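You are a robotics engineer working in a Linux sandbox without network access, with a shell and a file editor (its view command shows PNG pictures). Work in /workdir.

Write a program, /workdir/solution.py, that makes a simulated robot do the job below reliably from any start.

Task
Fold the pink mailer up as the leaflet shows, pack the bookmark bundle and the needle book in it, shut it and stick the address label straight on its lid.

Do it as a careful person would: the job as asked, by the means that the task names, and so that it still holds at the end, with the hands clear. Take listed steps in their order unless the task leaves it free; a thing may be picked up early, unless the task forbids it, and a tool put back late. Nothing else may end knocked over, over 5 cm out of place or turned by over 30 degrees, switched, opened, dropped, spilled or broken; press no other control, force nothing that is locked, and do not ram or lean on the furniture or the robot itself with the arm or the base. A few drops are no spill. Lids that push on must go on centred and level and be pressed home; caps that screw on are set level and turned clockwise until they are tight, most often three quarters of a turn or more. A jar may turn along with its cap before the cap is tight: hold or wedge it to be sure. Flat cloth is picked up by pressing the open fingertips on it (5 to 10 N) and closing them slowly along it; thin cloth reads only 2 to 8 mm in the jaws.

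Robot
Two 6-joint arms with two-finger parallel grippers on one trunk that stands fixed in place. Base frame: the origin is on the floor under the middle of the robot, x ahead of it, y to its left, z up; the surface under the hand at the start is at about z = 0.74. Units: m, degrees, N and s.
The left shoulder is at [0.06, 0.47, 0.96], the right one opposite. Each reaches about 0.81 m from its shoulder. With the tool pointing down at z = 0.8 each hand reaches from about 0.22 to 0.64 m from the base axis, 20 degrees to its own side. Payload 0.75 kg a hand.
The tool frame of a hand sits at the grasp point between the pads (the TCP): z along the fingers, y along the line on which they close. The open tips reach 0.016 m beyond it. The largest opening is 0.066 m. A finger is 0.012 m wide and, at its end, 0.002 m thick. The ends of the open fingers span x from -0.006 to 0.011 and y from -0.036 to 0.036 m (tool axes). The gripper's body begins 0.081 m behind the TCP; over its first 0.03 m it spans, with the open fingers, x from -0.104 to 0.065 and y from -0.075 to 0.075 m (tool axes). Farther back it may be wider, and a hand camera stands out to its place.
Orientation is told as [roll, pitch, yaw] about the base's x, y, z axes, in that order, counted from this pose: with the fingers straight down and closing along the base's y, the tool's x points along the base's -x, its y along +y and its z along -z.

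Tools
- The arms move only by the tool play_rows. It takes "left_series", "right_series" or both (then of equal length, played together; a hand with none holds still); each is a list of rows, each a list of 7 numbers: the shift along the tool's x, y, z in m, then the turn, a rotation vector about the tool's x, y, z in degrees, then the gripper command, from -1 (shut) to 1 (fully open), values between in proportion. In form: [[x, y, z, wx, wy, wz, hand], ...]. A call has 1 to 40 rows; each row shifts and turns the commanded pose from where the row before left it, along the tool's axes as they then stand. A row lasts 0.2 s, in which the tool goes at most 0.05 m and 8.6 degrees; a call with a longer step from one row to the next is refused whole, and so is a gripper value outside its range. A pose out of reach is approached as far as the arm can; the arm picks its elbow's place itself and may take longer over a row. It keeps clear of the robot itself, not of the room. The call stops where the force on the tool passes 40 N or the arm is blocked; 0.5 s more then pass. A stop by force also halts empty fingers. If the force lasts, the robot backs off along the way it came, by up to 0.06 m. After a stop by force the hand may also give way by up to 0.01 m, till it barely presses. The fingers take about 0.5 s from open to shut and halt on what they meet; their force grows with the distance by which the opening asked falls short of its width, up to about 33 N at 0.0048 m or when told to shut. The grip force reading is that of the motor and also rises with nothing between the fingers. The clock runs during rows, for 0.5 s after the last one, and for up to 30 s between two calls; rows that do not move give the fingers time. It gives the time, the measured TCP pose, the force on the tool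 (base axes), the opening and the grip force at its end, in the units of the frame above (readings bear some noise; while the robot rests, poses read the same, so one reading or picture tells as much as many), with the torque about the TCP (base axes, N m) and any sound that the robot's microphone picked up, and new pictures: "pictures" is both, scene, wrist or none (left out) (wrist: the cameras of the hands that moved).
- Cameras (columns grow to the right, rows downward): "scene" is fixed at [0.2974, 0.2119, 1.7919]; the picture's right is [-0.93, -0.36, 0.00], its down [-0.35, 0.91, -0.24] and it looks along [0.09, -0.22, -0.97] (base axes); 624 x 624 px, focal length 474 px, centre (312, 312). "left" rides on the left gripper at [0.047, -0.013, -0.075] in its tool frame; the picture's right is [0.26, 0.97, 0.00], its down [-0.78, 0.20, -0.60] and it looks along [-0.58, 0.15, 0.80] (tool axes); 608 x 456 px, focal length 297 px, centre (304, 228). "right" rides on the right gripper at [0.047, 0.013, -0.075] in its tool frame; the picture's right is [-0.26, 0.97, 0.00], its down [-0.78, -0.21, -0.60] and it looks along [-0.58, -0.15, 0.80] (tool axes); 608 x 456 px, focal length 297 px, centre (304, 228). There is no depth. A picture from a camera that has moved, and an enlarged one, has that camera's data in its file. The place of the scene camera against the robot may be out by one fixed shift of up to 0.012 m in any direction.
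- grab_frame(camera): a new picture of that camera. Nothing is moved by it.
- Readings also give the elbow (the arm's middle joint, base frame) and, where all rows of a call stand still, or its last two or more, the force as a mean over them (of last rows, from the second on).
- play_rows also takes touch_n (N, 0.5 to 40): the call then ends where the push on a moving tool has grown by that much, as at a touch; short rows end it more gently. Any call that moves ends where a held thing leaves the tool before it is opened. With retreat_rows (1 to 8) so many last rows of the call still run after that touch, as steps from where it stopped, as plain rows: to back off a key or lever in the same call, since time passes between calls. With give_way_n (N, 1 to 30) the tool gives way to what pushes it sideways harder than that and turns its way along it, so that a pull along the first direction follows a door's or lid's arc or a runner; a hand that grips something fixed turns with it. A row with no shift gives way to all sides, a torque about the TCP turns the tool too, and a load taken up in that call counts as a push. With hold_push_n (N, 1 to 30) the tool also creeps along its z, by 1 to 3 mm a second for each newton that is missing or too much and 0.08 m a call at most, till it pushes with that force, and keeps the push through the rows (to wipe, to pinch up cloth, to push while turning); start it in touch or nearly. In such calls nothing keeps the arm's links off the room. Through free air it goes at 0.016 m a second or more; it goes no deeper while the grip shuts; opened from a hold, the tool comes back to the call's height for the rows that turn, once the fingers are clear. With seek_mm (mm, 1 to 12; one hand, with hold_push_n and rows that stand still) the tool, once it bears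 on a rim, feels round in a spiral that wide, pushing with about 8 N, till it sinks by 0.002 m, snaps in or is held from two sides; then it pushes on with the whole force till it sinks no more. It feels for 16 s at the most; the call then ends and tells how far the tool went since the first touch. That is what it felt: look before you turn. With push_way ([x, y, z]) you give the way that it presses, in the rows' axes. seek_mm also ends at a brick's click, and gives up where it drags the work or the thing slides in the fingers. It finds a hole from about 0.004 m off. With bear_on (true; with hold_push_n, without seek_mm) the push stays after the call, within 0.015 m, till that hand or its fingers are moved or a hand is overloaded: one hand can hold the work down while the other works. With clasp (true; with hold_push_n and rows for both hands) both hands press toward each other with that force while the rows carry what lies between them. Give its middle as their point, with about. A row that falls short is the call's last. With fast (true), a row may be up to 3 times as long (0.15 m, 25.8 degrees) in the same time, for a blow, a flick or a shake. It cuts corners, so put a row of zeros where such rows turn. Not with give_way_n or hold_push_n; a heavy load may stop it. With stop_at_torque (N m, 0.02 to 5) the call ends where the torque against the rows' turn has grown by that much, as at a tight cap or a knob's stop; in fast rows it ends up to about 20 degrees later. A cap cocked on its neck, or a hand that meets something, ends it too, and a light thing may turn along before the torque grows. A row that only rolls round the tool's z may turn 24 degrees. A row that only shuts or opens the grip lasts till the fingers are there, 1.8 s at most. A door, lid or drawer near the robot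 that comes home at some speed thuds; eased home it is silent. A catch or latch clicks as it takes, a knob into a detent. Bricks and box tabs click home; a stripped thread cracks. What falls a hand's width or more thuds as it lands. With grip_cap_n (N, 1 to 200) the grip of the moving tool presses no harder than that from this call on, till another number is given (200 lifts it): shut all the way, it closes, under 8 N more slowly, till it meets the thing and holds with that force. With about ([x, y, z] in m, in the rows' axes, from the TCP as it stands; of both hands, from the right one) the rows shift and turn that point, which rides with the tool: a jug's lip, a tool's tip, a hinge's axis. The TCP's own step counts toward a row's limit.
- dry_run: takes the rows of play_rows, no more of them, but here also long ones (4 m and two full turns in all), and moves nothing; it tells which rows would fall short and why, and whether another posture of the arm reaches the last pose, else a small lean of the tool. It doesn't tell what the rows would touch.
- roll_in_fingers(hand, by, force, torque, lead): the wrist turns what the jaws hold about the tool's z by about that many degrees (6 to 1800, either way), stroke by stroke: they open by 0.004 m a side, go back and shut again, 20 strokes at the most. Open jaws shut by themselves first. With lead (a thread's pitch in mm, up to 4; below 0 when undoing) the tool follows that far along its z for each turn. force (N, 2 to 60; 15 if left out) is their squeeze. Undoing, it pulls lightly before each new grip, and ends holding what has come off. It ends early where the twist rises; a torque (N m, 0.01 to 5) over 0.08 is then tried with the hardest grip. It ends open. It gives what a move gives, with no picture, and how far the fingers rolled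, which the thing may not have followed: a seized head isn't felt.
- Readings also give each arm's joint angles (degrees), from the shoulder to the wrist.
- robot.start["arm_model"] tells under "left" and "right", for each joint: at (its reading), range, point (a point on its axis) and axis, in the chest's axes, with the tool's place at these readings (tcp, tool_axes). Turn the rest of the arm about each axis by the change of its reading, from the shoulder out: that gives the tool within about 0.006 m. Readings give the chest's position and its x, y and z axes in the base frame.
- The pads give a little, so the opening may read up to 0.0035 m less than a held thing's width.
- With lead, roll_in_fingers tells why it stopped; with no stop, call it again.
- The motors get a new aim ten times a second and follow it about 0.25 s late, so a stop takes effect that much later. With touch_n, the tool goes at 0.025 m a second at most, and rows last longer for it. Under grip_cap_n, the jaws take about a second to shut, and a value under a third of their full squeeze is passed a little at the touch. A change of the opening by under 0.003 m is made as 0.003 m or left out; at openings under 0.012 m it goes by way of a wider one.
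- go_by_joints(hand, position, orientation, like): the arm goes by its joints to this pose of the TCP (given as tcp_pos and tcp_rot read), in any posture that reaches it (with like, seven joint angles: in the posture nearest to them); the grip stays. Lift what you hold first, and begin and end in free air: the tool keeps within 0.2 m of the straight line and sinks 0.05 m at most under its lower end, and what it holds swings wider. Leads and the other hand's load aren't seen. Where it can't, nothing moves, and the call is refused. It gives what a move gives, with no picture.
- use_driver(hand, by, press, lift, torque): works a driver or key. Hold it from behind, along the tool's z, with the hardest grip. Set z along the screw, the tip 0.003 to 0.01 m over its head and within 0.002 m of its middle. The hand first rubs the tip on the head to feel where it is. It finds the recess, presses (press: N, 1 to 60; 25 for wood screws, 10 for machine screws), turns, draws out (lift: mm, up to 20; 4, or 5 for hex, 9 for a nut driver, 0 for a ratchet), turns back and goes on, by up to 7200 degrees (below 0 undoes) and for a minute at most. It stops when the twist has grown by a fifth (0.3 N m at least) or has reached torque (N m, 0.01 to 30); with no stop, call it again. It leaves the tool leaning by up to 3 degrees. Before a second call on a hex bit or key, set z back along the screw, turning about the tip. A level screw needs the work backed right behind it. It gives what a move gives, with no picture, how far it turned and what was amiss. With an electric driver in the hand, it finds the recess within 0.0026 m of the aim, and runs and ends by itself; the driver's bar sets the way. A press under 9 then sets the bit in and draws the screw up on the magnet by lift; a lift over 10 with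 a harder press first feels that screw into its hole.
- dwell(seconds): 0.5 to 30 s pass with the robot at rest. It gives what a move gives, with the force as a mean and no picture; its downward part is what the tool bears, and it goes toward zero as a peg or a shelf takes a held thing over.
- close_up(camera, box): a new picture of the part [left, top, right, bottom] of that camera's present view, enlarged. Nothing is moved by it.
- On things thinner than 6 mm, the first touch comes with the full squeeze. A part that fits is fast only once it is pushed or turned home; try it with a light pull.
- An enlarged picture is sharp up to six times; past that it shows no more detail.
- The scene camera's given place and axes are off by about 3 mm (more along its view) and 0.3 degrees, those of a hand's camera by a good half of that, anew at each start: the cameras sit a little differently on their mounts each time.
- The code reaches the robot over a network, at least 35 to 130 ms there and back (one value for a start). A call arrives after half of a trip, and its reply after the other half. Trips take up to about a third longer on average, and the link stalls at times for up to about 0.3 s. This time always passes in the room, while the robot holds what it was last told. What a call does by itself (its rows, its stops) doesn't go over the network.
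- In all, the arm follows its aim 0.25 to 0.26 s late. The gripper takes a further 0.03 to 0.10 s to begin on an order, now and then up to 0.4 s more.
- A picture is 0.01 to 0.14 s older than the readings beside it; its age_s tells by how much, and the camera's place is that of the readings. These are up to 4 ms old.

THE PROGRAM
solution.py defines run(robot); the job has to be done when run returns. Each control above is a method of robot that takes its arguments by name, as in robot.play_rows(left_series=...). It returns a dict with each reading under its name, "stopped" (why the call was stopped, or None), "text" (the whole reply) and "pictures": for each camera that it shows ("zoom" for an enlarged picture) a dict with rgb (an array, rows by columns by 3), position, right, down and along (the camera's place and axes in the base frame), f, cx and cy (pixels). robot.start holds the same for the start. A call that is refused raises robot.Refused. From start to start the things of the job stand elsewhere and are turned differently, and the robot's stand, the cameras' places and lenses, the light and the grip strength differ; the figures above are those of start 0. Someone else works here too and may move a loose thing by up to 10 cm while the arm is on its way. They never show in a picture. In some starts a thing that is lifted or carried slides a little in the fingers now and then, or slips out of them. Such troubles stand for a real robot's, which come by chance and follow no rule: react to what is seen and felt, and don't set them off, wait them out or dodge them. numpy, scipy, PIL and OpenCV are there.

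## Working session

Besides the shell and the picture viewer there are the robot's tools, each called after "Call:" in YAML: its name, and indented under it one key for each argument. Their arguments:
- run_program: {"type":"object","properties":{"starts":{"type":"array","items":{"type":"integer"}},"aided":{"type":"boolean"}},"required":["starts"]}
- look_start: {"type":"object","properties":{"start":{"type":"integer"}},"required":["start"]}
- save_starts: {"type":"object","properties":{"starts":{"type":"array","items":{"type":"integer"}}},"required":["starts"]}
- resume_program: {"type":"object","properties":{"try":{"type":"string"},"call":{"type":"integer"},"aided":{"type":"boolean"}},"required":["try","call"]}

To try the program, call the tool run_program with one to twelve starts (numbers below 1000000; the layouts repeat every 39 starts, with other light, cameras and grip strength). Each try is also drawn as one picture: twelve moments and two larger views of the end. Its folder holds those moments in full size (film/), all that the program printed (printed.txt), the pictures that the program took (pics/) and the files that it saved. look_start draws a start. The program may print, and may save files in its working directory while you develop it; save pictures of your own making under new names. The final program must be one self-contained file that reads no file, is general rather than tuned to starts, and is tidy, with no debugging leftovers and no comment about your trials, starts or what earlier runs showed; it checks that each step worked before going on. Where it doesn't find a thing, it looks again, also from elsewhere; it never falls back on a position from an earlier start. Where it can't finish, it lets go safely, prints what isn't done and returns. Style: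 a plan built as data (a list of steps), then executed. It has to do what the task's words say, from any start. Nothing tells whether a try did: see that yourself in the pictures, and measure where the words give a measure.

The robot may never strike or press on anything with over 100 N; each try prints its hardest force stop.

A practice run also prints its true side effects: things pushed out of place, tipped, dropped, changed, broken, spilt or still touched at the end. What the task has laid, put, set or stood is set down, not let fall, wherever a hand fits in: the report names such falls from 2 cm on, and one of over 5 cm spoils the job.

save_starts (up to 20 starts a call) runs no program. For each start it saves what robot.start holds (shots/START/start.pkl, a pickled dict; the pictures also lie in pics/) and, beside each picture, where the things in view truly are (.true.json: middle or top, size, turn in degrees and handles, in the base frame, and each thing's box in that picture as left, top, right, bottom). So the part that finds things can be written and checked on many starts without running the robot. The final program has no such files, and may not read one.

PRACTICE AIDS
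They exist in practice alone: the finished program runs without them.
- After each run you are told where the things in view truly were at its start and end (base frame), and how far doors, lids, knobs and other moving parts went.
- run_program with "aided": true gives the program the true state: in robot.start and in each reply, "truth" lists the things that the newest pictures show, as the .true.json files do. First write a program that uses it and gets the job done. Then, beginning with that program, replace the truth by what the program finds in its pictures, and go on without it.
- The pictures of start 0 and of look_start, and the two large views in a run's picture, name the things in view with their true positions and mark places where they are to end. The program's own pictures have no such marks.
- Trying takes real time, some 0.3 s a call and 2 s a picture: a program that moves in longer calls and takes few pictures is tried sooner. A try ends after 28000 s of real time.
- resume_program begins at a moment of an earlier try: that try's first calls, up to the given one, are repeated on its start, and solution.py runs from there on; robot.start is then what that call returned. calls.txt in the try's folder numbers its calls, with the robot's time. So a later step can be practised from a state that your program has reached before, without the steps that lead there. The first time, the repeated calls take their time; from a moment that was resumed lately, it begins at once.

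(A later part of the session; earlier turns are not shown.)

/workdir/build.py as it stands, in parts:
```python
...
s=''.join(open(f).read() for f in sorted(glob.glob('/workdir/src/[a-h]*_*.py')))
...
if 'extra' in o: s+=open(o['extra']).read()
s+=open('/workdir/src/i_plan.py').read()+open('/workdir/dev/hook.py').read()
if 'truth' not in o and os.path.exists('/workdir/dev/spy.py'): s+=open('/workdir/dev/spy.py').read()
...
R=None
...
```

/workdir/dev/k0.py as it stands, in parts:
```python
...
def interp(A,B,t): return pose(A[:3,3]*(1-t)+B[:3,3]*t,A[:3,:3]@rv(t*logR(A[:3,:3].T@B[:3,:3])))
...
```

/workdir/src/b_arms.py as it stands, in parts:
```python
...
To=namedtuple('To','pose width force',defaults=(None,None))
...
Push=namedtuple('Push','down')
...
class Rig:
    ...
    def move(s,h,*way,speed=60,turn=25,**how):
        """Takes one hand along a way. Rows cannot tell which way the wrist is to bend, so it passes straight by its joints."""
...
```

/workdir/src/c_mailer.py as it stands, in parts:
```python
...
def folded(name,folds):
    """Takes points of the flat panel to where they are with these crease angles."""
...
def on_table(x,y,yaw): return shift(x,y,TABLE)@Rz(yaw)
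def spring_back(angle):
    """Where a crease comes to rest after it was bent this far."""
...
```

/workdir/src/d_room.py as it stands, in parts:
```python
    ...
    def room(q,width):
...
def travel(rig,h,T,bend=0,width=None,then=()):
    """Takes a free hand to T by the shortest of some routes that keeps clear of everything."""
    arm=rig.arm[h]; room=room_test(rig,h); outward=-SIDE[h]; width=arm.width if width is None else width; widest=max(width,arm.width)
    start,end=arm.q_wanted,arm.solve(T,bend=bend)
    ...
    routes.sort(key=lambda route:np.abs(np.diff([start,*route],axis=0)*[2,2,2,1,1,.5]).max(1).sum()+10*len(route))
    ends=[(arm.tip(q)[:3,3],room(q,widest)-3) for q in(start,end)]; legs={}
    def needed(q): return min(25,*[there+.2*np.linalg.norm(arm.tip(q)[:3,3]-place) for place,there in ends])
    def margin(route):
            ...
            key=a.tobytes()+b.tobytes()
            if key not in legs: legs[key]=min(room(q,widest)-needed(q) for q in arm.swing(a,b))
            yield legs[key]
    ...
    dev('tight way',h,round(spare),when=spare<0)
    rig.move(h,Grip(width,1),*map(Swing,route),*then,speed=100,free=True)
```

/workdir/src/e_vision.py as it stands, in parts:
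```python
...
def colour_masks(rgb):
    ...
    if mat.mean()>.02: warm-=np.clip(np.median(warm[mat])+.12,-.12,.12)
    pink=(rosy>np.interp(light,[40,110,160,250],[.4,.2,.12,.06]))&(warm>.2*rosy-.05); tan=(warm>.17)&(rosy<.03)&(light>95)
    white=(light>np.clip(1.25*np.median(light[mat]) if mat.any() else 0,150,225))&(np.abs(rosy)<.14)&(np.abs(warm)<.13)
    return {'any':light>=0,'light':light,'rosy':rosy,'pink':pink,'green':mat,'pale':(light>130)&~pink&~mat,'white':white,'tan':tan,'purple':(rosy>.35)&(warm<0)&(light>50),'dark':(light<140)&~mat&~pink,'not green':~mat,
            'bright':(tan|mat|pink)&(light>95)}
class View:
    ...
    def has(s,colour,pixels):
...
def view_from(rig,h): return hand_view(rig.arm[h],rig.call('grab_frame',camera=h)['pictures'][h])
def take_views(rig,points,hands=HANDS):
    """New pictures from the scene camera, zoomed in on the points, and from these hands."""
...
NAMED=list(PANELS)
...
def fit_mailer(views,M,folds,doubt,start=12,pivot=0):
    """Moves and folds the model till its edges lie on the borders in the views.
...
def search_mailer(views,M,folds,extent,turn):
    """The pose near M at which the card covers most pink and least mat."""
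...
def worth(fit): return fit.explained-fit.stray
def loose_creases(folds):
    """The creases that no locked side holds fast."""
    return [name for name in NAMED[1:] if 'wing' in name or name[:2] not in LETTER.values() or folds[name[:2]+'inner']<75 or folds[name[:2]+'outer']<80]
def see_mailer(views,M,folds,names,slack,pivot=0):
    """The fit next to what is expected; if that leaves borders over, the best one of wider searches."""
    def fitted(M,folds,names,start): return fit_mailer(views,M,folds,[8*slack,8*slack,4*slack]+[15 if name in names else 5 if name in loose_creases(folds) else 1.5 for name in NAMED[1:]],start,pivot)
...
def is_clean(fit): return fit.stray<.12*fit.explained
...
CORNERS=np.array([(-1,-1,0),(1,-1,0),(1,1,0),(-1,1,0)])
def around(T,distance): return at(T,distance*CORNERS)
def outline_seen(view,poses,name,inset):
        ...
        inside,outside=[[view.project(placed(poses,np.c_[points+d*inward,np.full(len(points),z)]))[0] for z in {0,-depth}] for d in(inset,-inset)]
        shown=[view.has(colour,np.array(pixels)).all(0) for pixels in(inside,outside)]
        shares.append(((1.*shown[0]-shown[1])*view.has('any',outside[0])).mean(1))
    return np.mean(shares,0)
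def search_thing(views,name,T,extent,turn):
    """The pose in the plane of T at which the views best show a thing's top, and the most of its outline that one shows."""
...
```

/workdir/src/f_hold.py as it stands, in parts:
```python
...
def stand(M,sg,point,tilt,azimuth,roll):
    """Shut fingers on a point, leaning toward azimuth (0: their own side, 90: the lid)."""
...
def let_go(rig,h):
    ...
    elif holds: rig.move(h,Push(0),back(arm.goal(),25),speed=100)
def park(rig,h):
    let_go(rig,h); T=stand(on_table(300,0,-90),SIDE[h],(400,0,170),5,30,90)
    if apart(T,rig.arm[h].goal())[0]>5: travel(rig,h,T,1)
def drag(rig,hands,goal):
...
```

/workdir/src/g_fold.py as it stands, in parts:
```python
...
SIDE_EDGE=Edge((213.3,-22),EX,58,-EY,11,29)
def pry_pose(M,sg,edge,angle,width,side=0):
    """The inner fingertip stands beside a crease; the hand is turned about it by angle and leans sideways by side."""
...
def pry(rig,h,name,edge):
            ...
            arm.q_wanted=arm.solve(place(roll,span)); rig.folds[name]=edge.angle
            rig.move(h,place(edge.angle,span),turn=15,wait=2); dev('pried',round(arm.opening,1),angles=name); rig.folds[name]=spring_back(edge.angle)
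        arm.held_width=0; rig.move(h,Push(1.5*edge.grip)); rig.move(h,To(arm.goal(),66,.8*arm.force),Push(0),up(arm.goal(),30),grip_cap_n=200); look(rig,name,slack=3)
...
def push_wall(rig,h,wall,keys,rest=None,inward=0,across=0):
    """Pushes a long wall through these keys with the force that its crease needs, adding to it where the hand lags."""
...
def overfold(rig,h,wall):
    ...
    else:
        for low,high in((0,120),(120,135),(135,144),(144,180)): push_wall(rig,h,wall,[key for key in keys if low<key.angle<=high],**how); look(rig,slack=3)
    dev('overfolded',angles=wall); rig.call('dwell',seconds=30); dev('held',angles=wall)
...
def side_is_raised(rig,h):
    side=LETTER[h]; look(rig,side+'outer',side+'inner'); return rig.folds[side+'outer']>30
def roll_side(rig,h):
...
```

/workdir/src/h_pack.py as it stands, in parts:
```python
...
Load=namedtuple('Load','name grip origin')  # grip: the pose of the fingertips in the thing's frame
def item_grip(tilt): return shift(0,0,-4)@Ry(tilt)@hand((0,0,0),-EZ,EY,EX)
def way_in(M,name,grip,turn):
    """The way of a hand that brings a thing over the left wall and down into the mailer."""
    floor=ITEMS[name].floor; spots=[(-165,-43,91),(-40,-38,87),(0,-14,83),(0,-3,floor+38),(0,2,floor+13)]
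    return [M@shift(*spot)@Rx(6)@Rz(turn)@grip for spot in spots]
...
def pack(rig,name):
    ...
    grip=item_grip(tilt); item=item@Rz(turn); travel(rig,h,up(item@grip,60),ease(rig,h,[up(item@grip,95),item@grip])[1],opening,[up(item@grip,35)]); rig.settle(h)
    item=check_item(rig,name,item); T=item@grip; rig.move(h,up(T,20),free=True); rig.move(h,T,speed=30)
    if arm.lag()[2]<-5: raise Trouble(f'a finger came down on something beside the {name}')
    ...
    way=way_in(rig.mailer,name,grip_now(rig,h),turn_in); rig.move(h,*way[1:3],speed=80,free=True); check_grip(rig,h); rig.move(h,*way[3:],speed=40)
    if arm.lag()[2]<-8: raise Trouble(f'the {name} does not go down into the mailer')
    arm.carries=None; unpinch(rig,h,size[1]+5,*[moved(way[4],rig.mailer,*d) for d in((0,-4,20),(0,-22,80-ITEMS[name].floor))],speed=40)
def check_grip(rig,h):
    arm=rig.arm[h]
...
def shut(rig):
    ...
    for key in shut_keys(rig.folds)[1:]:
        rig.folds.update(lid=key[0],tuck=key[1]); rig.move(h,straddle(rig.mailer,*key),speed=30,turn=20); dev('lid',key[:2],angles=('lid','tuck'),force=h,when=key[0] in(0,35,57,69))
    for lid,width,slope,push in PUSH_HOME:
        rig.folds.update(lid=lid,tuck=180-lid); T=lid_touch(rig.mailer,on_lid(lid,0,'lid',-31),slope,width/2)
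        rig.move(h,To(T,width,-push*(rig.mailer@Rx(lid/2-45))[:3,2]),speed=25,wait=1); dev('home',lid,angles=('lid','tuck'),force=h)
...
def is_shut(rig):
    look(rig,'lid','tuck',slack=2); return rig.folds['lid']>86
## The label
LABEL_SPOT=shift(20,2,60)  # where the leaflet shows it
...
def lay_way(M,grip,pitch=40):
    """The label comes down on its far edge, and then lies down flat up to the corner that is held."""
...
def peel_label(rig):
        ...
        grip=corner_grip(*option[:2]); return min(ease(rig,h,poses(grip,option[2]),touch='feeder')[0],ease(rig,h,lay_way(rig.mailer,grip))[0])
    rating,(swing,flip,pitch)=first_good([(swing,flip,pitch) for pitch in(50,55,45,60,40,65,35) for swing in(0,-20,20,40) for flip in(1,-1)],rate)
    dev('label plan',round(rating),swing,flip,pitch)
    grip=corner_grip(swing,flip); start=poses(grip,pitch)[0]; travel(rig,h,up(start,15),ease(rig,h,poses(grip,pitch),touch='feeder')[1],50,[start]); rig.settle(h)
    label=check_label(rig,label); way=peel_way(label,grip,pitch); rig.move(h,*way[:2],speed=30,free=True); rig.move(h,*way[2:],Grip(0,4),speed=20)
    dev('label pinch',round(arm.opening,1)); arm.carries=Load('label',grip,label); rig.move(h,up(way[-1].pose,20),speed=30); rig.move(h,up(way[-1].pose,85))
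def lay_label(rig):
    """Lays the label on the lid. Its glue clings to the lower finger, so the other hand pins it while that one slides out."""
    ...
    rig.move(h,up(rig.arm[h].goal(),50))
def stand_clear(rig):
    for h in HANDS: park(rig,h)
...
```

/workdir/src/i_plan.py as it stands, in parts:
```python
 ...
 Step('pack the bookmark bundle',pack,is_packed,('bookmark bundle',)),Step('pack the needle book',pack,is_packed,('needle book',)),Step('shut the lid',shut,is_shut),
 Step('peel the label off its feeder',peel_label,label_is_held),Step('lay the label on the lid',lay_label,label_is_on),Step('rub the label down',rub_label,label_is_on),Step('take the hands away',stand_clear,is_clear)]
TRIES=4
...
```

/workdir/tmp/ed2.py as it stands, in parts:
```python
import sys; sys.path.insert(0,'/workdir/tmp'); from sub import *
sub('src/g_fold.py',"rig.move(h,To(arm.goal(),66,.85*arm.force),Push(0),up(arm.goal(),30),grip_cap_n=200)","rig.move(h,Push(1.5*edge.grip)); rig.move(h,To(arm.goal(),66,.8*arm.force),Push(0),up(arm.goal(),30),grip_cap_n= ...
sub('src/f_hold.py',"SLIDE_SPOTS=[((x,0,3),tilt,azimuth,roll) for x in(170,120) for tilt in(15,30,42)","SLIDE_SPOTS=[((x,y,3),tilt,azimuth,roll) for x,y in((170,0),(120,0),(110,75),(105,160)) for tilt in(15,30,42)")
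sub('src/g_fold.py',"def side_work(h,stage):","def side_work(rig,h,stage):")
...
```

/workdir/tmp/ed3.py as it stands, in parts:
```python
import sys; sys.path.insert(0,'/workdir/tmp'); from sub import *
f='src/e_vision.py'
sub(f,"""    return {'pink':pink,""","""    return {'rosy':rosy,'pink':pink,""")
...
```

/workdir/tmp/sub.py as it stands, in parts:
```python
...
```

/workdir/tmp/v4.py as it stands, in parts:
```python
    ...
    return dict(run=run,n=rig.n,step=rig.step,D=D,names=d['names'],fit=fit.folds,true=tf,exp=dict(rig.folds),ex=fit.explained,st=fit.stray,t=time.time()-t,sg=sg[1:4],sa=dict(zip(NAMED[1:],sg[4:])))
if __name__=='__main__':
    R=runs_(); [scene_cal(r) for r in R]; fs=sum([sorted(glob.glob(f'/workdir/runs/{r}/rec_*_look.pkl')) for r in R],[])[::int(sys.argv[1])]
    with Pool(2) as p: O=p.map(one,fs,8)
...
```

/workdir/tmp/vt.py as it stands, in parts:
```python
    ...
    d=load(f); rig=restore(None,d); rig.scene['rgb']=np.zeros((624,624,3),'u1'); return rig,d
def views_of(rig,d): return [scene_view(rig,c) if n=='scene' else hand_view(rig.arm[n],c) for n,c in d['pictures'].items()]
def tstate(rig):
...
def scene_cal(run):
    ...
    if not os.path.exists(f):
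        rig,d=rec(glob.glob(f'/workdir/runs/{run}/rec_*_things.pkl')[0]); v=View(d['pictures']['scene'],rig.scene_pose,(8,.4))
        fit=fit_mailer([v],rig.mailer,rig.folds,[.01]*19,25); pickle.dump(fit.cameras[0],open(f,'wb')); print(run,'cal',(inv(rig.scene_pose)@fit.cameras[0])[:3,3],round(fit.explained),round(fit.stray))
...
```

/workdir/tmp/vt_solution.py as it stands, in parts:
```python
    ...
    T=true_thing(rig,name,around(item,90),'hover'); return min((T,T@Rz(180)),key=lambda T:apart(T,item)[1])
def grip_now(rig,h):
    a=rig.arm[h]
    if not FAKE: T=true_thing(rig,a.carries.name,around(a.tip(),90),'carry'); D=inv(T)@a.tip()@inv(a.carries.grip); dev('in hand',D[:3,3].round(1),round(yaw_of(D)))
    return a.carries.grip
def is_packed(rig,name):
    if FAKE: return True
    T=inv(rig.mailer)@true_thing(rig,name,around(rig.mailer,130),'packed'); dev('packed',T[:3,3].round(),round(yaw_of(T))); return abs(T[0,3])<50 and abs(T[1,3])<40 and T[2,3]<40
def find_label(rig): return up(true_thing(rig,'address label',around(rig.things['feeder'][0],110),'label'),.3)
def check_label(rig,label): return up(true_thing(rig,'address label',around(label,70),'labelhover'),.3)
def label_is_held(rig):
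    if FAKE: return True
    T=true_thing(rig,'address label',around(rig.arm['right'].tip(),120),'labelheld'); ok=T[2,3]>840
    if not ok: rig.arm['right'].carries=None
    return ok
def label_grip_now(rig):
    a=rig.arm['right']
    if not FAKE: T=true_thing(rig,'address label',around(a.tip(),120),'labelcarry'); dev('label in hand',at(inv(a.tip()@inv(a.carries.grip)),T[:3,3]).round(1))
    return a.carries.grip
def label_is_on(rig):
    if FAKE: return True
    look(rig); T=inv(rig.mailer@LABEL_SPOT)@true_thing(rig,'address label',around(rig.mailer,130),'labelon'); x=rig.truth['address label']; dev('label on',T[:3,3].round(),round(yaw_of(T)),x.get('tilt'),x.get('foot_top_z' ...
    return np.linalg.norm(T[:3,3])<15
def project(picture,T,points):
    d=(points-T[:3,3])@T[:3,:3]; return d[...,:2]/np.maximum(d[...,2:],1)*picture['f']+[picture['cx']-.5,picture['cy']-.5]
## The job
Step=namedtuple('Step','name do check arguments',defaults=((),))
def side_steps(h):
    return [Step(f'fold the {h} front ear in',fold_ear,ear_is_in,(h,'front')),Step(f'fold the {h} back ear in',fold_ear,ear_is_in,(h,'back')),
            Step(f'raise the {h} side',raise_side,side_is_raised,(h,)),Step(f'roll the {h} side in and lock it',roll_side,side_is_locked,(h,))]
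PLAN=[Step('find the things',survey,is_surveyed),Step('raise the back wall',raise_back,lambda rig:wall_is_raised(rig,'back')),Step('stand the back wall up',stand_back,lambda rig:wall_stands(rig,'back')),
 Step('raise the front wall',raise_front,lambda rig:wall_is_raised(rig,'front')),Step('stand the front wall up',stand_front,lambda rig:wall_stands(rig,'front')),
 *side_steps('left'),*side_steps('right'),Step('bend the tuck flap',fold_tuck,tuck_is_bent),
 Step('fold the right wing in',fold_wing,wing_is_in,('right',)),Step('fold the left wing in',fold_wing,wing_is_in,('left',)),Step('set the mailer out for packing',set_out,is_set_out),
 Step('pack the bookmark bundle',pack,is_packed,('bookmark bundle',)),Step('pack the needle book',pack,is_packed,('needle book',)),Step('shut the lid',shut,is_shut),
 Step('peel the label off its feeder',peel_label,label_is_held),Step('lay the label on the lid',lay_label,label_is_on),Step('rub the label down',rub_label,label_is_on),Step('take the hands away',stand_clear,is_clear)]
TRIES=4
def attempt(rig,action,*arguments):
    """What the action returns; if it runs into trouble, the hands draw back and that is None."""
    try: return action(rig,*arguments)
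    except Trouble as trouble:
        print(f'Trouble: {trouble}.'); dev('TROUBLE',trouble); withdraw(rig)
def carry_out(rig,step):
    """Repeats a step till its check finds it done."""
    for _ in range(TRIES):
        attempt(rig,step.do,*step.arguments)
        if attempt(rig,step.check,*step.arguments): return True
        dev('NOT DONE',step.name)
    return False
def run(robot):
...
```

View /workdir/tmp/sheet.png

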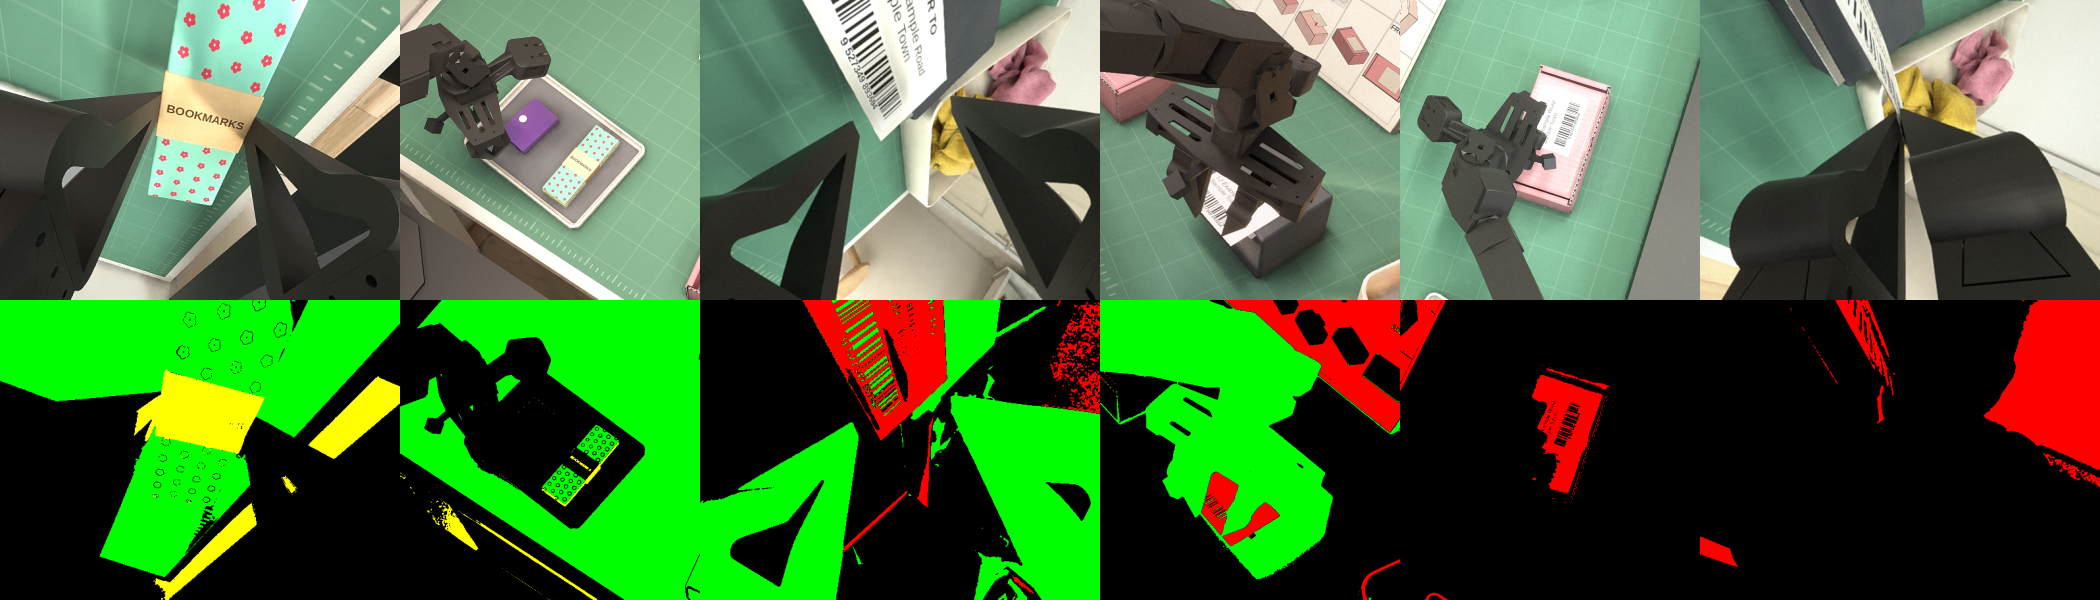

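```bash
cd /workdir/tmp; python3 - <<'E'
from sub import *
p='src/e_vision.py'
sub(p,"tan=(warm>.17)&(rosy<.03)&(light>95)","tan=(warm>np.interp(light,[200,250],[.17,.08]))&(rosy<.03)&(light>95)")
sub(p,"&(np.abs(rosy)<.14)&(np.abs(warm)<.13)","&(np.abs(rosy)<.14)&(np.abs(warm)<.13)&~pink")
sub(p,"'bright':(tan|mat|pink)&(light>95)}","'bright':5*green}")
sub(p,"""        shown=[view.has(colour,np.array(pixels)).all(0) for pixels in(inside,outside)]
        shares.append(((1.*shown[0]-shown[1])*view.has('any',outside[0])).mean(1))""","""        shown=[view.has(colour,np.array(pixels)).min(0) for pixels in(inside,outside)]
        shares.append((np.clip(1.*shown[0]-shown[1],-1,1)*view.has('any',np.array(inside+outside)).all(0)).mean(1))""")
cut(p,"def loose_creases","def see_mailer",'''def loose_creases(folds):
    """The creases that no locked side holds fast."""
    locked=[side for side in LETTER.values() if folds[side+'outer']>80 and folds[side+'inner']>75]
    return [name for name in NAMED[1:] if 'wing' in name or not(name[:2] in locked or locked and name in('front','back'))]
''')
E
cat > ../src/ee_find.py <<'E'
## Finding things
Item=namedtuple('Item','size floor')
ITEMS={'bookmark bundle':Item((132,46,16),3),'needle book':Item((76,52,16),19)}
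TRAY_FLOOR=TABLE+5
FEEDER_TOP=TABLE+75.3
WORK_AREA=on_table(350,30,-90)
def peer(rig,h,frame,distance=230):
    """A view from above of the place at frame, for which this free hand is taken there."""
    other=rig.arm[OTHER[h]]; busy=cKDTree(np.vstack([arm_points(other.h,other.q+other.offset,other.opening),at(rig.mailer,card_points(rig.folds))])); above=shift(*frame[:3,3])@Rz(-90)
    poses=[stand(above,SIDE[h],(0,0,0),tilt,azimuth,roll)@shift(0,0,-distance)@Ry(30)@shift(-45,0,91) for tilt in(20,35,5) for azimuth in(0,-60,60,-120) for roll in(0,90,-90,180)]
    rating,T=first_good(poses,lambda T:ease(rig,h,[T],busy)[0],24); dev('peer',h,round(rating))
    if rating<5: raise Trouble(f'the {h} hand has no room to look from')
    let_go(rig,h); travel(rig,h,T,ease(rig,h,[T])[1],66); rig.settle(h)
    return view_from(rig,h)
def is_sure(fit,names):
    doubt=dict(zip(['tilt','x','y','yaw',*NAMED[1:]],np.sqrt(np.diag(fit.covariance))))
    return is_clean(fit) and max(doubt['x'],doubt['y'],2*doubt['yaw'],*[doubt[name]/2.5 for name in names])<2
def look(rig,*names,slack=1):
    """Sees how the mailer lies and how the named creases stand. It is trouble if it is far from where it should be."""
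    expected=rig.mailer; pivot=sum(90*SIDE[h] for h in HANDS if rig.arm[h].holds=='wall')
    views=take_views(rig,at(expected,card_points(rig.folds)),[h for h in HANDS if not rig.arm[h].carries]); fit=see_mailer(views,expected,rig.folds,names,slack,pivot)
    for h in HANDS:
        if not is_sure(fit,names) and is_parked(rig,h):
            dev('unsure',round(fit.explained),round(fit.stray)); views.append(peer(rig,h,fit.mailer,320)); park(rig,h); fit=see_mailer(views,fit.mailer,rig.folds,names,slack,pivot)
    if fit.explained<60: raise Trouble('the mailer is not to be seen')
    doubts=zip(NAMED[1:],np.sqrt(np.diag(fit.covariance))[4:]); loose=loose_creases(rig.folds); rig.mailer=on_table(*fit.mailer[:2,3],yaw_of(fit.mailer))
    rig.folds.update({name:fit.folds[name] for name,doubt in doubts if name in names or doubt<2 and name in loose})
    length,angle=apart(expected,rig.mailer)
    if length>15*slack or angle>8*slack: raise Trouble('the mailer has moved')
    return fit
def find(rig,name,h,plane,extent,turn=90):
    """Searches a plane for a thing, from where the cameras are and then from above several places."""
    views=take_views(rig,around(plane,extent),[h])
    for place in(None,*around(plane,extent/3)):
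        if place is not None: views=[*views[:2],peer(rig,h,shift(*place),330)]
        T,seen=search_thing(views,name,plane,extent,turn); dev('find',name,round(seen,2))
        if seen>.45: return T
    raise Trouble(f'the {name} is not to be seen')
Sighting=namedtuple('Sighting','q mounted camera weight')
SURVEY_POSES=[((130,20,120),10,0,0),((110,-30,110),35,25,10),((120,60,130),25,10,70),((140,0,100),20,20,-35)]
def sight_blank(rig):
    """For each hand, where the flat blank shows its camera to be in several postures."""
    M=rig.mailer; middle=on_table(np.clip(M[0,3],320,380),M[1,3],-90); sightings={h:[] for h in HANDS}
    for point,roll,pitch,yaw in SURVEY_POSES:
        poses={h:pose(at(middle,np.multiply(point,(sg,1,1))),(Rx(sg*roll)@Ry(pitch)@Rz(sg*yaw))[:3,:3]@DOWN) for h,sg in SIDE.items()}
        rig.play({h:arm.plan([Grip(66,1),Swing(arm.solve(poses[h],bend=1))],60,25) for h,arm in rig.arm.items()},wait=3,free=True)
        for h,arm in rig.arm.items():
            view=view_from(rig,h); fit=fit_camera(view,M,rig.folds,(12,4),30); dev('sight',h,round(fit.explained),round(fit.stray))
            weight=np.linalg.cholesky(np.linalg.inv(fit.covariance[-6:,-6:]+np.diag(np.repeat([.5,.09],3))**2)).T
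            if is_clean(fit) and fit.explained>250: sightings[h].append(Sighting(arm.q,inv(fk(h,arm.q+arm.offset))@view.T@inv(arm.mount),fit.cameras[0],weight))
    if min(map(len,sightings.values()))<3: raise Trouble('a hand did not get enough views of the blank')
    return sightings
def fit_camera(view,M,folds,doubt,start):
    view.doubt=np.repeat(doubt,3); return fit_mailer([view],M,folds,np.full(len(NAMED)+2,.01),start)
def calibrate(rig,sightings):
    """Finds how far the joints' readings and the cameras' mounts are off, together with the true place of the blank."""
    doubt=np.r_[np.tile([.4,.4,.5,1,1,4,1.5,1.5,1.5,.17,.17,.17],2),12,12,2]; seen_at=rig.mailer
    def blank(x): return seen_at@shift(*x[24:26],0)@Rz(x[26])
    def misses(x):
        for h,own in zip(HANDS,x[:24].reshape(2,12)):
            for q,mounted,camera,weight in sightings[h]:
                T=seen_at@inv(blank(x))@fk(h,q+own[:6])@mounted@twist(own[6:]); yield from weight@np.r_[T[:3,3]-camera[:3,3],rotvec(T[:3,:3]@camera[:3,:3].T)]
    best=least_squares(lambda x:np.r_[list(misses(x)),x/doubt],np.zeros(27),x_scale=doubt); dev('calibrated',round(best.cost),best.x[[5,17,24,25,26]].round(1))
    if best.cost>150: raise Trouble('the views of the blank do not agree')
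    for arm,own in zip(rig.arm.values(),best.x[:24].reshape(2,12)): arm.offset,arm.mount=own[:6],twist(own[6:])
    rig.mailer=blank(best.x)
def find_blank(rig,views):
    fit=fit_mailer(views,search_mailer(views,WORK_AREA,rig.folds,240,56),rig.folds,[20,20,10]+[.01]*(len(NAMED)-1),20); dev('blank',round(fit.explained),round(fit.stray))
    if fit.explained>300: return fit.mailer
def survey(rig):
    """Finds the blank, calibrates the arms and the cameras by it, and finds the feeder and the tray."""
    scenes=take_views(rig,around(WORK_AREA,300),()); stand_clear(rig); scenes+=take_views(rig,around(WORK_AREA,300),()); blank=find_blank(rig,scenes)
    if blank is None: blank=find_blank(rig,[peer(rig,'left',WORK_AREA,380)]); park(rig,'left')
    if blank is None: raise Trouble('the blank is not to be seen')
    rig.mailer=blank; calibrate(rig,sight_blank(rig)); stand_clear(rig)
    rig.scene_pose=max((fit_camera(view,rig.mailer,rig.folds,(8,.4),25) for view in scenes),key=worth).cameras[0]
    tray=find(rig,'tray','left',shift(400,360,TABLE+13),200); rig.things['tray']=(up(tray,-3),np.array([85,115,11])); find_label(rig)
    rig.far_end=max(575,at(rig.mailer,card_points(rig.folds))[:,0].max()+10)
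def is_surveyed(rig):
    """The calibration holds only if the blank has stayed where it was."""
    before=rig.mailer; look(rig,slack=.5); return len(rig.things)==2 and apart(before,rig.mailer)[0]<4
def find_label(rig):
    label=find(rig,'feeder','right',shift(400,-330,FEEDER_TOP)@Rz(-90),220,70); rig.things['feeder']=(label@shift(0,36,-37),np.array([60,71,38]))
    return label
def find_item(rig,name):
    """The pose of a thing's top, which is a little lower if it is not in the tray."""
    top=find(rig,name,'left',shift(400,300,TRAY_FLOOR+ITEMS[name].size[2]),280); in_tray=box_room(rig.things['tray'],top[None,:3,3])<5
    return top if in_tray else up(top,TABLE-TRAY_FLOOR)
def look_again(rig,h,name,T):
    """Where a thing is now that the hand is about to take."""
    now,seen=search_thing([view_from(rig,h)],name,T,32,20); length,angle=apart(T,now); dev('again',name,round(seen,2),round(length),round(angle))
    if seen<.35 or length>25 or angle>15: raise Trouble(f'the {name} has moved')
    return now
E
python3 - <<'E'
from sub import *
p='src/h_pack.py'
sub(p,"def item_grip(tilt): return shift(0,0,-4)@","def item_grip(tilt): return shift(0,0,-12)@")
sub(p,"spots=[(-165,-43,91),(-40,-38,87),(0,-14,83),(0,-3,floor+38),(0,2,floor+13)]","spots=[(-165,-43,99),(-40,-38,95),(0,-14,91),(0,-3,floor+46),(0,2,floor+21)]")
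sub(p,"item=check_item(rig,name,item)","item=look_again(rig,h,name,item)")
sub(p,"if arm.lag()[2]<-8: raise Trouble(f'the {name} does not go","if arm.lag()[2]<-13: raise Trouble(f'the {name} does not go")
sub(p,"def check_grip(rig,h):",'''def grip_now(rig,h):
    """The grip on a carried thing, which may have slid along the fingers."""
    arm=rig.arm[h]; load=arm.carries; expected=arm.tip()@inv(load.grip); now,seen=search_thing([view_from(rig,h)],load.name,expected,24,0); slid=(inv(expected)@now)[0,3]; dev('in hand',round(seen,2),round(slid,1))
    return shift(-slid*(seen>.35),0,0)@load.grip
def is_packed(rig,name):
    size,floor=ITEMS[name]; plane=rig.mailer@shift(0,0,floor+size[2]); T,seen=search_thing(take_views(rig,around(plane,110),['left']),name,plane,56,90)
    corners=at(inv(rig.mailer)@T,CORNERS*size/2); dev('packed',round(seen,2),np.abs(corners[:,:2]).max(0).round())
    return seen>.3 and np.all(np.abs(corners[:,:2])<(92,60))
def check_grip(rig,h):''')
sub('src/f_hold.py',"""def park(rig,h):
    let_go(rig,h); T=stand(on_table(300,0,-90),SIDE[h],(400,0,170),5,30,90)
    if apart(T,rig.arm[h].goal())[0]>5: travel(rig,h,T,1)""","""PARKED={h:stand(on_table(300,0,-90),SIDE[h],(400,0,170),5,30,90) for h in HANDS}
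def is_parked(rig,h): return apart(PARKED[h],rig.arm[h].goal())[0]<15
def park(rig,h):
    let_go(rig,h)
    if not is_parked(rig,h): travel(rig,h,PARKED[h],1,66)""")
E
grep -n "rig.mailer is not None\|s.mailer=None" ../src/*.py | cut -c1-150
```

```text
../src/b_arms.py:85:        s.mailer=None; s.folds=dict.fromkeys(PANELS,0); s.things={}; s.far_end=575; s.clicked=False
../src/d_room.py:70:    card=cKDTree(at(rig.mailer,card_points(rig.folds)) if rig.mailer is not None else np.zeros((1,3)))
```

```bash
cd /workdir/tmp; python3 - <<'E'
from sub import *
sub('src/f_hold.py',"travel(rig,h,PARKED[h],1,66)","travel(rig,h,PARKED[h],1,then=[] if rig.arm[h].carries else [Grip(66,1)])")
sub('src/b_arms.py',"s.mailer=None;","s.mailer=WORK_AREA;")
p='src/d_room.py'
sub(p," if rig.mailer is not None else np.zeros((1,3)))",")")
sub(p,"; widest=max(width,arm.width)","")
sub(p,"room(q,widest)-3","room(q,width)-3"); sub(p,"room(q,widest)-needed","room(q,width)-needed")
sub(p,"rig.move(h,Grip(width,1),*map","rig.move(h,Grip(width,3 if width<arm.width else 1),*map")
p='src/h_pack.py'
sub(p,"for pitch in(50,55,45,60,40,65,35) for swing in(0,-20,20,40)","for pitch in(50,55,45,60,40,65,35,70) for swing in(0,-20,20)")
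sub(p,"label=check_label(rig,label)","label=look_again(rig,h,'label',label)")
cut(p,"def lay_label(rig):","def stand_clear",'''def label_is_held(rig):
    """Brings the label over the lid, where the other hand sees how it lies in the fingers."""
    h='right'; arm=rig.arm[h]
    if not arm.carries: return False
    way=lay_way(rig.mailer,arm.carries.grip); travel(rig,h,way[0],ease(rig,h,way)[1]); rig.settle(h); expected=arm.tip()@inv(arm.carries.grip)
    peer(rig,'left',expected); label,seen=search_thing(take_views(rig,around(expected,90),['left']),'label',expected,16,20); dev('label held',round(seen,2),diff(expected,label))
    if seen>.55: arm.carries=arm.carries._replace(grip=inv(label)@arm.tip())
    if seen<.3: arm.carries=None
    return arm.carries is not None
def lay_label(rig):
    h='right'; look(rig,slack=10); way=lay_way(rig.mailer,rig.arm[h].carries.grip); rig.move(h,*way[:2],free=True); rig.settle(h); look(rig)
    way=lay_way(rig.mailer,rig.arm[h].carries.grip); rig.move(h,way[1],free=True); rig.move(h,*way[2:],speed=20,wait=2)
def label_is_laid(rig): return rig.arm['right'].tip()[2,3]<TABLE+75
def dab(rig,points,force):
    """Presses the label down at these points with the left fingertips, and stays on the last one."""
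    h='left'; other=rig.arm['right']; busy=cKDTree(arm_points(other.h,other.q+other.offset,12))
    def poses(leaning): return [stand(rig.mailer@LABEL_SPOT,-1,(x,y,0),*leaning) for x,y in points]
    def rate(leaning): return ease(rig,h,[up(poses(leaning)[0],40),*poses(leaning)],busy,width=0)[0]
    rating,leaning=first_good([(tilt,azimuth,roll) for roll in(90,-90,0) for tilt in(20,28,35,44,50,10) for azimuth in(15,35,0,-30)],rate); dev('dab',round(rating),leaning)
    way=poses(leaning); let_go(rig,h); travel(rig,h,up(way[0],40),ease(rig,h,[up(way[0],40),*way])[1],0)
    for T in way[:-1]: rig.move(h,up(T,12),T,Push(force),Grip(0,2),Push(0),up(T,12),speed=50)
    rig.move(h,up(way[-1],12),way[-1],Push(force+3),speed=50); rig.arm[h].holds='label'
def leave_label(rig):
    """The label's glue clings to the lower finger, so the other hand sticks the label down while that one slides out."""
    h='right'; arm=rig.arm[h]
    if arm.carries:
        dab(rig,[(-30,23),(0,23),(30,23),(-30,0),(8,7)],9); T=lay_way(rig.mailer,arm.carries.grip)[-1]; T=T@shift(0,6*np.sign(T[2,1]),0)
        rig.move(h,To(T,12),Grip(12,2),speed=20); arm.carries=None
        for d in(6,12,20,35): rig.move(h,moved(T,rig.mailer,0,-d,0),speed=20,wait=2)
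        rig.move(h,up(arm.goal(),40))
    park(rig,h); let_go(rig,'left')
def label_is_on(rig):
    peer(rig,'left',rig.mailer@LABEL_SPOT,260); look(rig,slack=10); spot=rig.mailer@LABEL_SPOT
    label,seen=search_thing(take_views(rig,around(spot,90),['left']),'label',spot,32,30); dev('label on',round(seen,2),diff(spot,label))
    return seen>.4 and np.all(np.abs(at(inv(rig.mailer)@label,CORNERS*(45,35,0))[:,:2])<(88,54))
def rub_label(rig):
    """Presses the label down all over, from its middle outward."""
    dab(rig,[(0,0),(-30,0),(-30,23),(0,23),(30,23),(30,0),(30,-23),(0,-23),(-30,-23)],9); let_go(rig,'left')
''')
sub('src/i_plan.py',"Step('lay the label on the lid',lay_label,label_is_on),","Step('lay the label on the lid',lay_label,label_is_laid),Step('let go of the label',leave_label,label_is_on),")
p='src/g_fold.py'
sub(p,"rig.folds[name]=spring_back(edge.angle)","rig.folds[name]=4")
sub(p,"side=LETTER[h]; look(rig,side+'outer',side+'inner'); return rig.folds[side+'outer']>30","side=LETTER[h]; look(rig,side+'outer',side+'inner'); return at(folded(side+'inner',rig.folds),(213*SIDE[h],0,0))[2]>76")
cut('src/c_mailer.py',"def spring_back",None,"")
E
python3 - <<'E'
import pickle,collections,numpy as np
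O=pickle.load(open('/workdir/tmp/v4.pkl','rb')); D=collections.defaultdict(list)
for o in O:
    if 'stand the' in o['step']:
        w='front' if 'front' in o['step'] else 'back'
        D[(w,round(o['exp'][w]/5)*5 if o['exp'][w]>60 else 0)].append([o['true'].get(k,np.nan) for k in(w,'L '+w+' ear','R '+w+' ear','lid')]+[o['exp'][k] for k in('L '+w+' ear','R '+w+' ear','lid')])
for k in sorted(D): print(k,len(D[k]),np.nanpercentile(D[k],10,0).round()[:4],np.nanmedian(D[k],0).round(),np.nanpercentile(D[k],90,0).round()[:4])
E
```

```text
('back', 0) 64 [26.  0.  0. -0.] [29.  0.  0. -0.  0.  0.  0.] [32.  0.  0.  0.]
('back', 85) 10 [ 88. -32.  nan -34.] [ 89. -27.  nan -33. -22. -22. -30.] [ 93. -24.  nan -31.]
('front', 0) 14 [ 43.  19.   0. -33.] [ 43.  21.   0. -32.  20.   0. -32.] [ 43.  22.   0. -32.]
('front', 85) 14 [ 77. -35. -36.  nan] [ 88.  -7. -18.  nan -22. -22. -33.] [ 93.  -4. -13.  nan]
('front', 120) 3 [103.  19.   0.  nan] [108.  19.   0.  nan  20.   0. -32.] [110.  21.   0.  nan]
('front', 130) 5 [124.   0.  -1.  nan] [131.   0.  -1.  nan  20.   0. -33.] [132.   2.  -1.  nan]
('front', 140) 3 [141. -17. -14.  nan] [142. -15. -14.  nan  20.   0. -32.] [142. -14. -12.  nan]
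('front', 145) 5 [146. -31. -29.  nan] [147. -30. -28.  nan  20.   0. -33.] [147. -27. -25.  nan]
numpy/lib/_nanfunctions_impl.py:1617: RuntimeWarning: All-NaN slice encountered
  return fnb._ureduce(a,
<stdin>:7: RuntimeWarning: All-NaN slice encountered
```

```bash
cd /workdir/tmp; df -h /workdir | tail -1; du -sh ../runs; python3 - <<'E'
from sub import *
sub('src/g_fold.py',"""        for low,high in((0,120),(120,135),(135,144),(144,180)): push_wall(rig,h,wall,[key for key in keys if low<key.angle<=high],**how); look(rig,slack=3)""",
"""        for low,high,ears in((0,120,20),(120,135,0),(135,144,-15),(144,180,-30)):
            push_wall(rig,h,wall,[key for key in keys if low<key.angle<=high],**how); rig.folds.update({ear:min(ears,rig.folds[ear]) for ear in('L front ear','R front ear')}); look(rig,slack=3)""")
sub('src/h_pack.py',"""angles=('lid','tuck'),force=h,when=key[0] in(0,35,57,69))
""","""angles=('lid','tuck'),force=h,when=key[0] in(0,35,57,69))
        if key[0] in(35,57): look(rig,slack=2)
""")
sub('src/h_pack.py',"look(rig,'lid','tuck',slack=2); return rig.folds['lid']>86","look(rig,'lid','tuck',slack=10); return rig.folds['lid']>86")
E
cat > ../dev/spy.py <<'E'
# ---------------------------------------------------------------- dev: records what vision saw and compares it with the truth
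_view_init=View.__init__
def _view_init2(s,picture,T,doubt): _view_init(s,picture,T,doubt); s.picture=picture
View.__init__=_view_init2
def keep(kind,views,**k):
    rig=RIG
    if rig is None or rig.robot is None: return
    rig.kept=getattr(rig,'kept',0)+1
    pickle.dump(dict(kind=kind,step=rig.step,n=rig.n,truth=dict(rig.fresh),views=[(dict(v.picture,rgb=cv2.imencode('.png',v.picture['rgb'],[cv2.IMWRITE_PNG_COMPRESSION,1])[1]),v.T,v.doubt) for v in views],**k),open(f'rec_{rig.n:04d}_{kind}.pkl','wb'))
_see,_look,_thing,_camera,_blank=see_mailer,look,search_thing,fit_camera,find_blank
def see_mailer(views,M,folds,names,slack,pivot=0):
    keep('look',views,args=(M,dict(folds),names,slack,pivot)); fit=_see(views,M,folds,names,slack,pivot); rig=RIG
    if rig is None or rig.robot is None: return fit
    t=rig.fresh; f=true_folds(t); sg=np.sqrt(np.diag(fit.covariance))
    err='err'+diff(true_mailer(t),fit.mailer) if 'pink mailer' in t else ''
    dev('look',diff(M,fit.mailer),err,f'{fit.explained:.0f}/{fit.stray:.0f}',*[f'{ab(n)}={fit.folds[n]:.0f}/{f.get(n,999):.0f}(e{folds[n]:.0f},s{s:.0f})' for n,s in zip(NAMED[1:],sg[4:]) if n in names or abs(f.get(n,fit.folds[n])-fit.folds[n])>12 or abs(fit.folds[n]-folds[n])>12])
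    return fit
def search_thing(views,name,T,extent,turn):
    keep('thing',views,args=(name,T,extent,turn)); F,seen=_thing(views,name,T,extent,turn)
    if RIG is None or RIG.robot is None: return F,seen
    x=RIG.fresh.get({'label':'address label','feeder':'address label','tray':'white order tray'}.get(name,name))
    if x: dev('thing',name,'err'+diff(true_pose(x),F),'z%.0f'%(x['centre'][2]*1000),x.get('tilt',''))
    return F,seen
def fit_camera(view,M,folds,doubt,start):
    keep(f'cal{getattr(RIG,"kept",0)}',[view],args=(M,dict(folds),doubt,start)); return _camera(view,M,folds,doubt,start)
E
cat > w3.py <<'E'
# calibration from recorded pictures, with the blank found by vision
from vt import *
for run in runs_():
    t=time.time(); rig,d=rec(glob.glob(f'/workdir/runs/{run}/rec_*_start.pkl')[0]); r2,d2=rec(glob.glob(f'/workdir/runs/{run}/rec_*_things.pkl')[0]); Mt=r2.mailer; G['dev']=lambda *a,**k:log.append(' '.join(map(str,a[1:]))); log=[]
    first=pickle.load(open(f'/workdir/shots/{run[9:]}/start.pkl','rb'))['pictures']['scene']; scenes=[scene_view(rig,first),scene_view(rig,d['pictures']['scene'])]
    rig.mailer=M=find_blank(rig,scenes); S={h:[] for h in HANDS}; q=[]
    for f in sorted(glob.glob(f'/workdir/runs/{run}/rec_*_cal.pkl')):
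        r,dd=rec(f)
        for h,c in dd['pictures'].items():
            arm=r.arm[h]; view=hand_view(arm,c); fit=fit_camera(view,M,rig.folds,(12,4),30); q.append('%.0f/%.0f'%(fit.explained,fit.stray))
            weight=np.linalg.cholesky(np.linalg.inv(fit.covariance[-6:,-6:]+np.diag(np.repeat([.5,.09],3))**2)).T
            if is_clean(fit) and fit.explained>250: S[h].append(Sighting(arm.q,inv(fk(h,arm.q))@view.T,fit.cameras[0],weight))
    try: calibrate(rig,S)
    except Trouble as e: log.append(str(e))
    E=[]
    for h in HANDS:   # tip error relative to the mailer against the truth-based calibration
        e=[]
        for T in (stand(Mt,SIDE[h],(55,-4,3),32,-5,-140),pry_pose(Mt,SIDE[h],SIDE_EDGE,0,60)):
            try: qq=r2.arm[h].solve(T,bend=1)
            except OutOfReach: continue
            D=(inv(rig.mailer)@rig.arm[h].tip(qq)-inv(Mt)@T)[:3,3]; e.append(D)
        E.append(np.abs(e).max(0))
    print(run[1:].replace('_start','.'),diff(Mt,M),diff(Mt,rig.mailer),*q,log[0],log[-1],*E,'t%.0f'%(time.time()-t))
E
python3 w3.py
```

```text
/dev/vda        252G  8.1G   74G  10% /
6.5G	../runs
75.10 (6.7,1.2,-0.3) (-0.8,-2.9,0.1) 577/12 445/9 596/8 858/16 585/31 546/8 501/14 356/21 840 12 12 [ 0.2 -1.9 -7.5 -4.2  0.4] [3.8 1.7 1.3] [0.  1.  0.9] t3
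75.17 (2.9,2.6,-0.2) (-0.0,0.4,-0.1) 440/6 534/14 793/11 519/7 524/7 457/9 445/4 510/10 1158 18 17 [ 5.4 -0.1 -2.9 -2.2  0.1] [0.3 0.5 1.4] [0.4 0.9 1.5] t2
75.2 (2.5,-4.6,0.1) (-0.5,0.8,-0.1) 499/45 690/10 820/13 871/17 516/7 597/12 304/6 446/6 1071 18 16 [ 1.2 -2.1 -3.   5.4 -0.2] [0.3 0.4 0.4] [0.8 0.1 0.4] t2
75.24 (-0.2,-4.8,-0.7) (-2.6,3.5,-0.1) 482/40 297/13 752/6 983/14 635/11 510/6 397/4 375/8 1146 18 31 [-1.7 -0.7 -2.5  8.3  0.6] [1.4 0.8 0.5] [0.5 1.6 0.7] t2
75.3 (-3.6,-3.7,-0.4) (-0.5,-1.2,-0.0) 490/12 535/52 819/11 567/6 586/11 608/16 396/19 457/16 870 75 9 [-1.4 -2.4  3.1  2.5  0.4] [0.2 0.6 0.7] [1.7 1.2 0.5] t2
75.33 (5.0,-6.0,-0.0) (1.0,2.9,-0.2) 514/13 507/21 641/13 651/20 395/11 436/9 352/8 332/4 564 204 11 [-2.3  2.4 -4.   8.9 -0.2] [2.  1.3 0.5] [0.4 0.5 0. ] t2
79.10 (6.7,1.2,-0.4) (-1.1,-2.7,0.0) 577/9 451/7 578/10 851/11 582/29 553/9 506/14 351/29 840 12 12 [ 0.2 -1.9 -7.8 -4.   0.4] [3.6 1.6 1.2] [0.2 1.  1. ] t2
79.12 (-8.5,5.8,0.1) (1.2,-1.7,-0.0) 293/2 619/14 844/13 556/16 369/6 482/18 355/2 477/12 615 105 21 [-2.   0.   9.7 -7.6 -0.1] [1.5 1.5 1.3] [3.7 1.9 1. ] t2
79.17 (2.9,2.5,-0.2) (-0.2,0.3,-0.1) 442/4 544/12 797/6 535/9 531/10 477/8 438/4 506/12 1161 15 16 [ 5.4 -0.2 -3.1 -2.1  0.1] [0.2 0.4 1.3] [0.6 0.9 1.3] t2
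79.21 (-4.5,5.0,0.1) (-1.8,2.9,0.3) 301/29 569/14 669/17 548/11 438/10 440/3 428/8 494/31 732 84 8 [-0.6  0.9  2.7 -2.1  0.2] [1.3 0.4 1.3] [1.4 3.2 0.4] t2
79.28 (3.2,7.1,-0.1) (-0.1,-1.8,0.2) 316/4 482/9 665/19 585/11 315/12 365/13 339/4 419/33 738 96 15 [-1.8 -1.7 -3.2 -8.9  0.3] [1.5 1.5 1.4] [1.5 1.5 0.8] t2
79.33 (5.0,-6.0,-0.0) (1.1,2.8,-0.2) 510/19 515/19 635/15 640/22 398/27 428/17 352/10 324/4 564 204 11 [-2.3  2.4 -3.9  8.8 -0.1] [1.9 1.2 0.4] [0.5 0.4 0.2] t2
79.36 (-1.4,-9.4,0.8) (0.7,0.8,-0.3) 532/24 274/2 672/21 648/11 386/5 470/10 527/18 408/6 768 15 25 [ 2.6  1.   2.3 10.2 -1.1] [0.6 1.8 0.2] [0.8 0.7 0.7] t2
79.5 (-10.0,2.4,-0.3) (-5.8,1.8,-0.1) 464/10 535/68 859/6 774/13 587/13 612/16 318/6 411/4 1029 84 43 [-1.2 -3.5  4.1 -0.5  0.2] [1.3 0.7 0.3] [0.3 0.8 0.8] t2
```

```bash
cd /workdir/tmp; cat > w4.py <<'E'
from vt import *
from multiprocessing import Pool
def one(f):
    run=f.split('/')[-2]; rig,d=rec(f); rig.scene_pose=scene_cal(run); V=views_of(rig,d); out=[]
    for v in V[1:]: v.doubt=np.repeat([2.5,.7],3)
    fit=see_mailer(V,rig.mailer,rig.folds,d['names'],d['slack'],pivot_of(rig)); n=len(NAMED)+3
    for i,h in enumerate(d['pictures']):
        if h=='scene': continue
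        a=rig.arm[h]; tip=a.tip()
        if np.linalg.norm(tip[:3,3]-rig.mailer[:3,3])>260: continue
        C=fit.covariance[n+6*i:n+6*i+6,n+6*i:n+6*i+6]; r=tip[:3,3]-V[i].T[:3,3]; J=np.c_[np.eye(3),np.radians(np.cross(np.eye(3),r)).T]
        out.append((run,rig.n,h,rig.step,bool(a.holds),(fit.cameras[i]@inv(V[i].T)@tip-tip)[:3,3],np.sqrt(np.diag(J@C@J.T)),rotvec(fit.cameras[i][:3,:3]@V[i].T[:3,:3].T)))
    return out,dict(run=run,n=rig.n,step=rig.step,sg=np.sqrt(np.diag(fit.covariance)),names=d['names'],sure=is_sure(fit,d['names']),clean=is_clean(fit),parked=[h for h in HANDS if is_parked(rig,h)])
if __name__=='__main__':
    fs=sum([sorted(glob.glob(f'/workdir/runs/{r}/rec_*_look.pkl')) for r in runs_()],[])[::3]
    with Pool(2) as p: O=p.map(one,fs,8)
    A=sum([o[0] for o in O],[])
    for holds in(False,True):
        B=[a for a in A if a[4]==holds]; print('holds',holds,len(B),'tip',*np.percentile(np.abs([a[5] for a in B]),[50,90,99],axis=0),'sigma',*np.percentile([a[6] for a in B],[50,90],axis=0),'rot',*np.percentile(np.abs([a[7] for a in B]),[50,90],axis=0),'mean',np.mean([a[5] for a in B],0))
    U=[o[1] for o in O if not o[1]['sure']]; print(len(O),'unsure',len(U),'with a parked hand',sum(bool(u['parked']) for u in U))
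    for u in U[:40]: print(u['run'][1:].replace('_start','.'),u['n'],u['step'][:22],u['clean'],u['parked'],u['sg'][1:4],*[f"{ab(n)}:{u['sg'][3+NAMED.index(n)]:.0f}" for n in u['names']])
E
python3 w4.py
```

```text
holds False 456 tip [0.6 0.7 0.6] [2.  1.8 1.5] [3.5 3.2 2.5] sigma [1.  1.2 1.1] [1.6 1.9 1.8] rot [0.2 0.2 0.1] [0.4 0.4 0.4] mean [0.6 0.  0.1]
holds True 294 tip [0.7 0.8 0.9] [2.2 1.9 1.7] [5.8 3.  2.9] sigma [1.7 1.3 0.8] [2.1 2.2 1.7] rot [0.1 0.1 0.1] [0.4 0.3 0.4] mean [0.4 0.2 0.7]
474 unsure 23 with a parked hand 3
75.10 410 fold the left front ea False [] [1.3 1.4 0.2] LFE:15
75.2 478 roll the left side in  True [] [0.8 0.8 0.1] LO:15
75.24 286 fold the left front ea True [] [0.7 1.1 0.1] LFE:8
75.24 307 raise the left side True [] [0.7 1.  0.1] LI:5
75.24 326 raise the left side True [] [0.7 1.  0.1] LO:3 LI:9
75.24 419 raise the right side True [] [0.8 1.4 0.2] RI:5
75.3 480 roll the left side in  True [] [0.9 0.7 0.2] LO:15
75.3 569 raise the right side True [] [0.8 0.9 0.2] RO:3 RI:7
75.3 604 roll the right side in True [] [0.8 1.1 0.2] RO:15
79.10 401 raise the left side True [] [0.7 0.9 0.1] LO:3 LI:8
79.10 491 fold the right back ea True [] [0.9 1.5 0.2] RBE:11
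79.10 610 fold the right wing in True [] [0.8 1.5 0.2] lid:1 RW:5
79.10 660 fold the left wing in True [] [0.8 1.4 0.2] lid:1 LW:6
79.10 825 shut the lid True ['right'] [0.8 1.1 0.3] lid:15 tuck:15
79.12 422 roll the left side in  True [] [0.7 0.7 0.1] LO:15
79.21 368 raise the left side True [] [0.9 0.8 0.1] LI:6
79.28 373 raise the left side True [] [0.8 0.8 0.1] LI:5
79.28 821 shut the lid True ['right'] [0.8 0.8 0.2] lid:1 tuck:11
79.33 365 raise the left side True [] [0.7 0.7 0.1] LI:5
79.33 437 roll the left side in  True [] [0.8 0.8 0.2] LO:15
79.36 851 shut the lid True ['right'] [1.1 1.8 0.3] lid:7 tuck:4
79.5 417 raise the left side True [] [0.7 0.7 0.1] LI:5
79.5 549 raise the right side True [] [0.8 0.7 0.2] RO:2 RI:6
```

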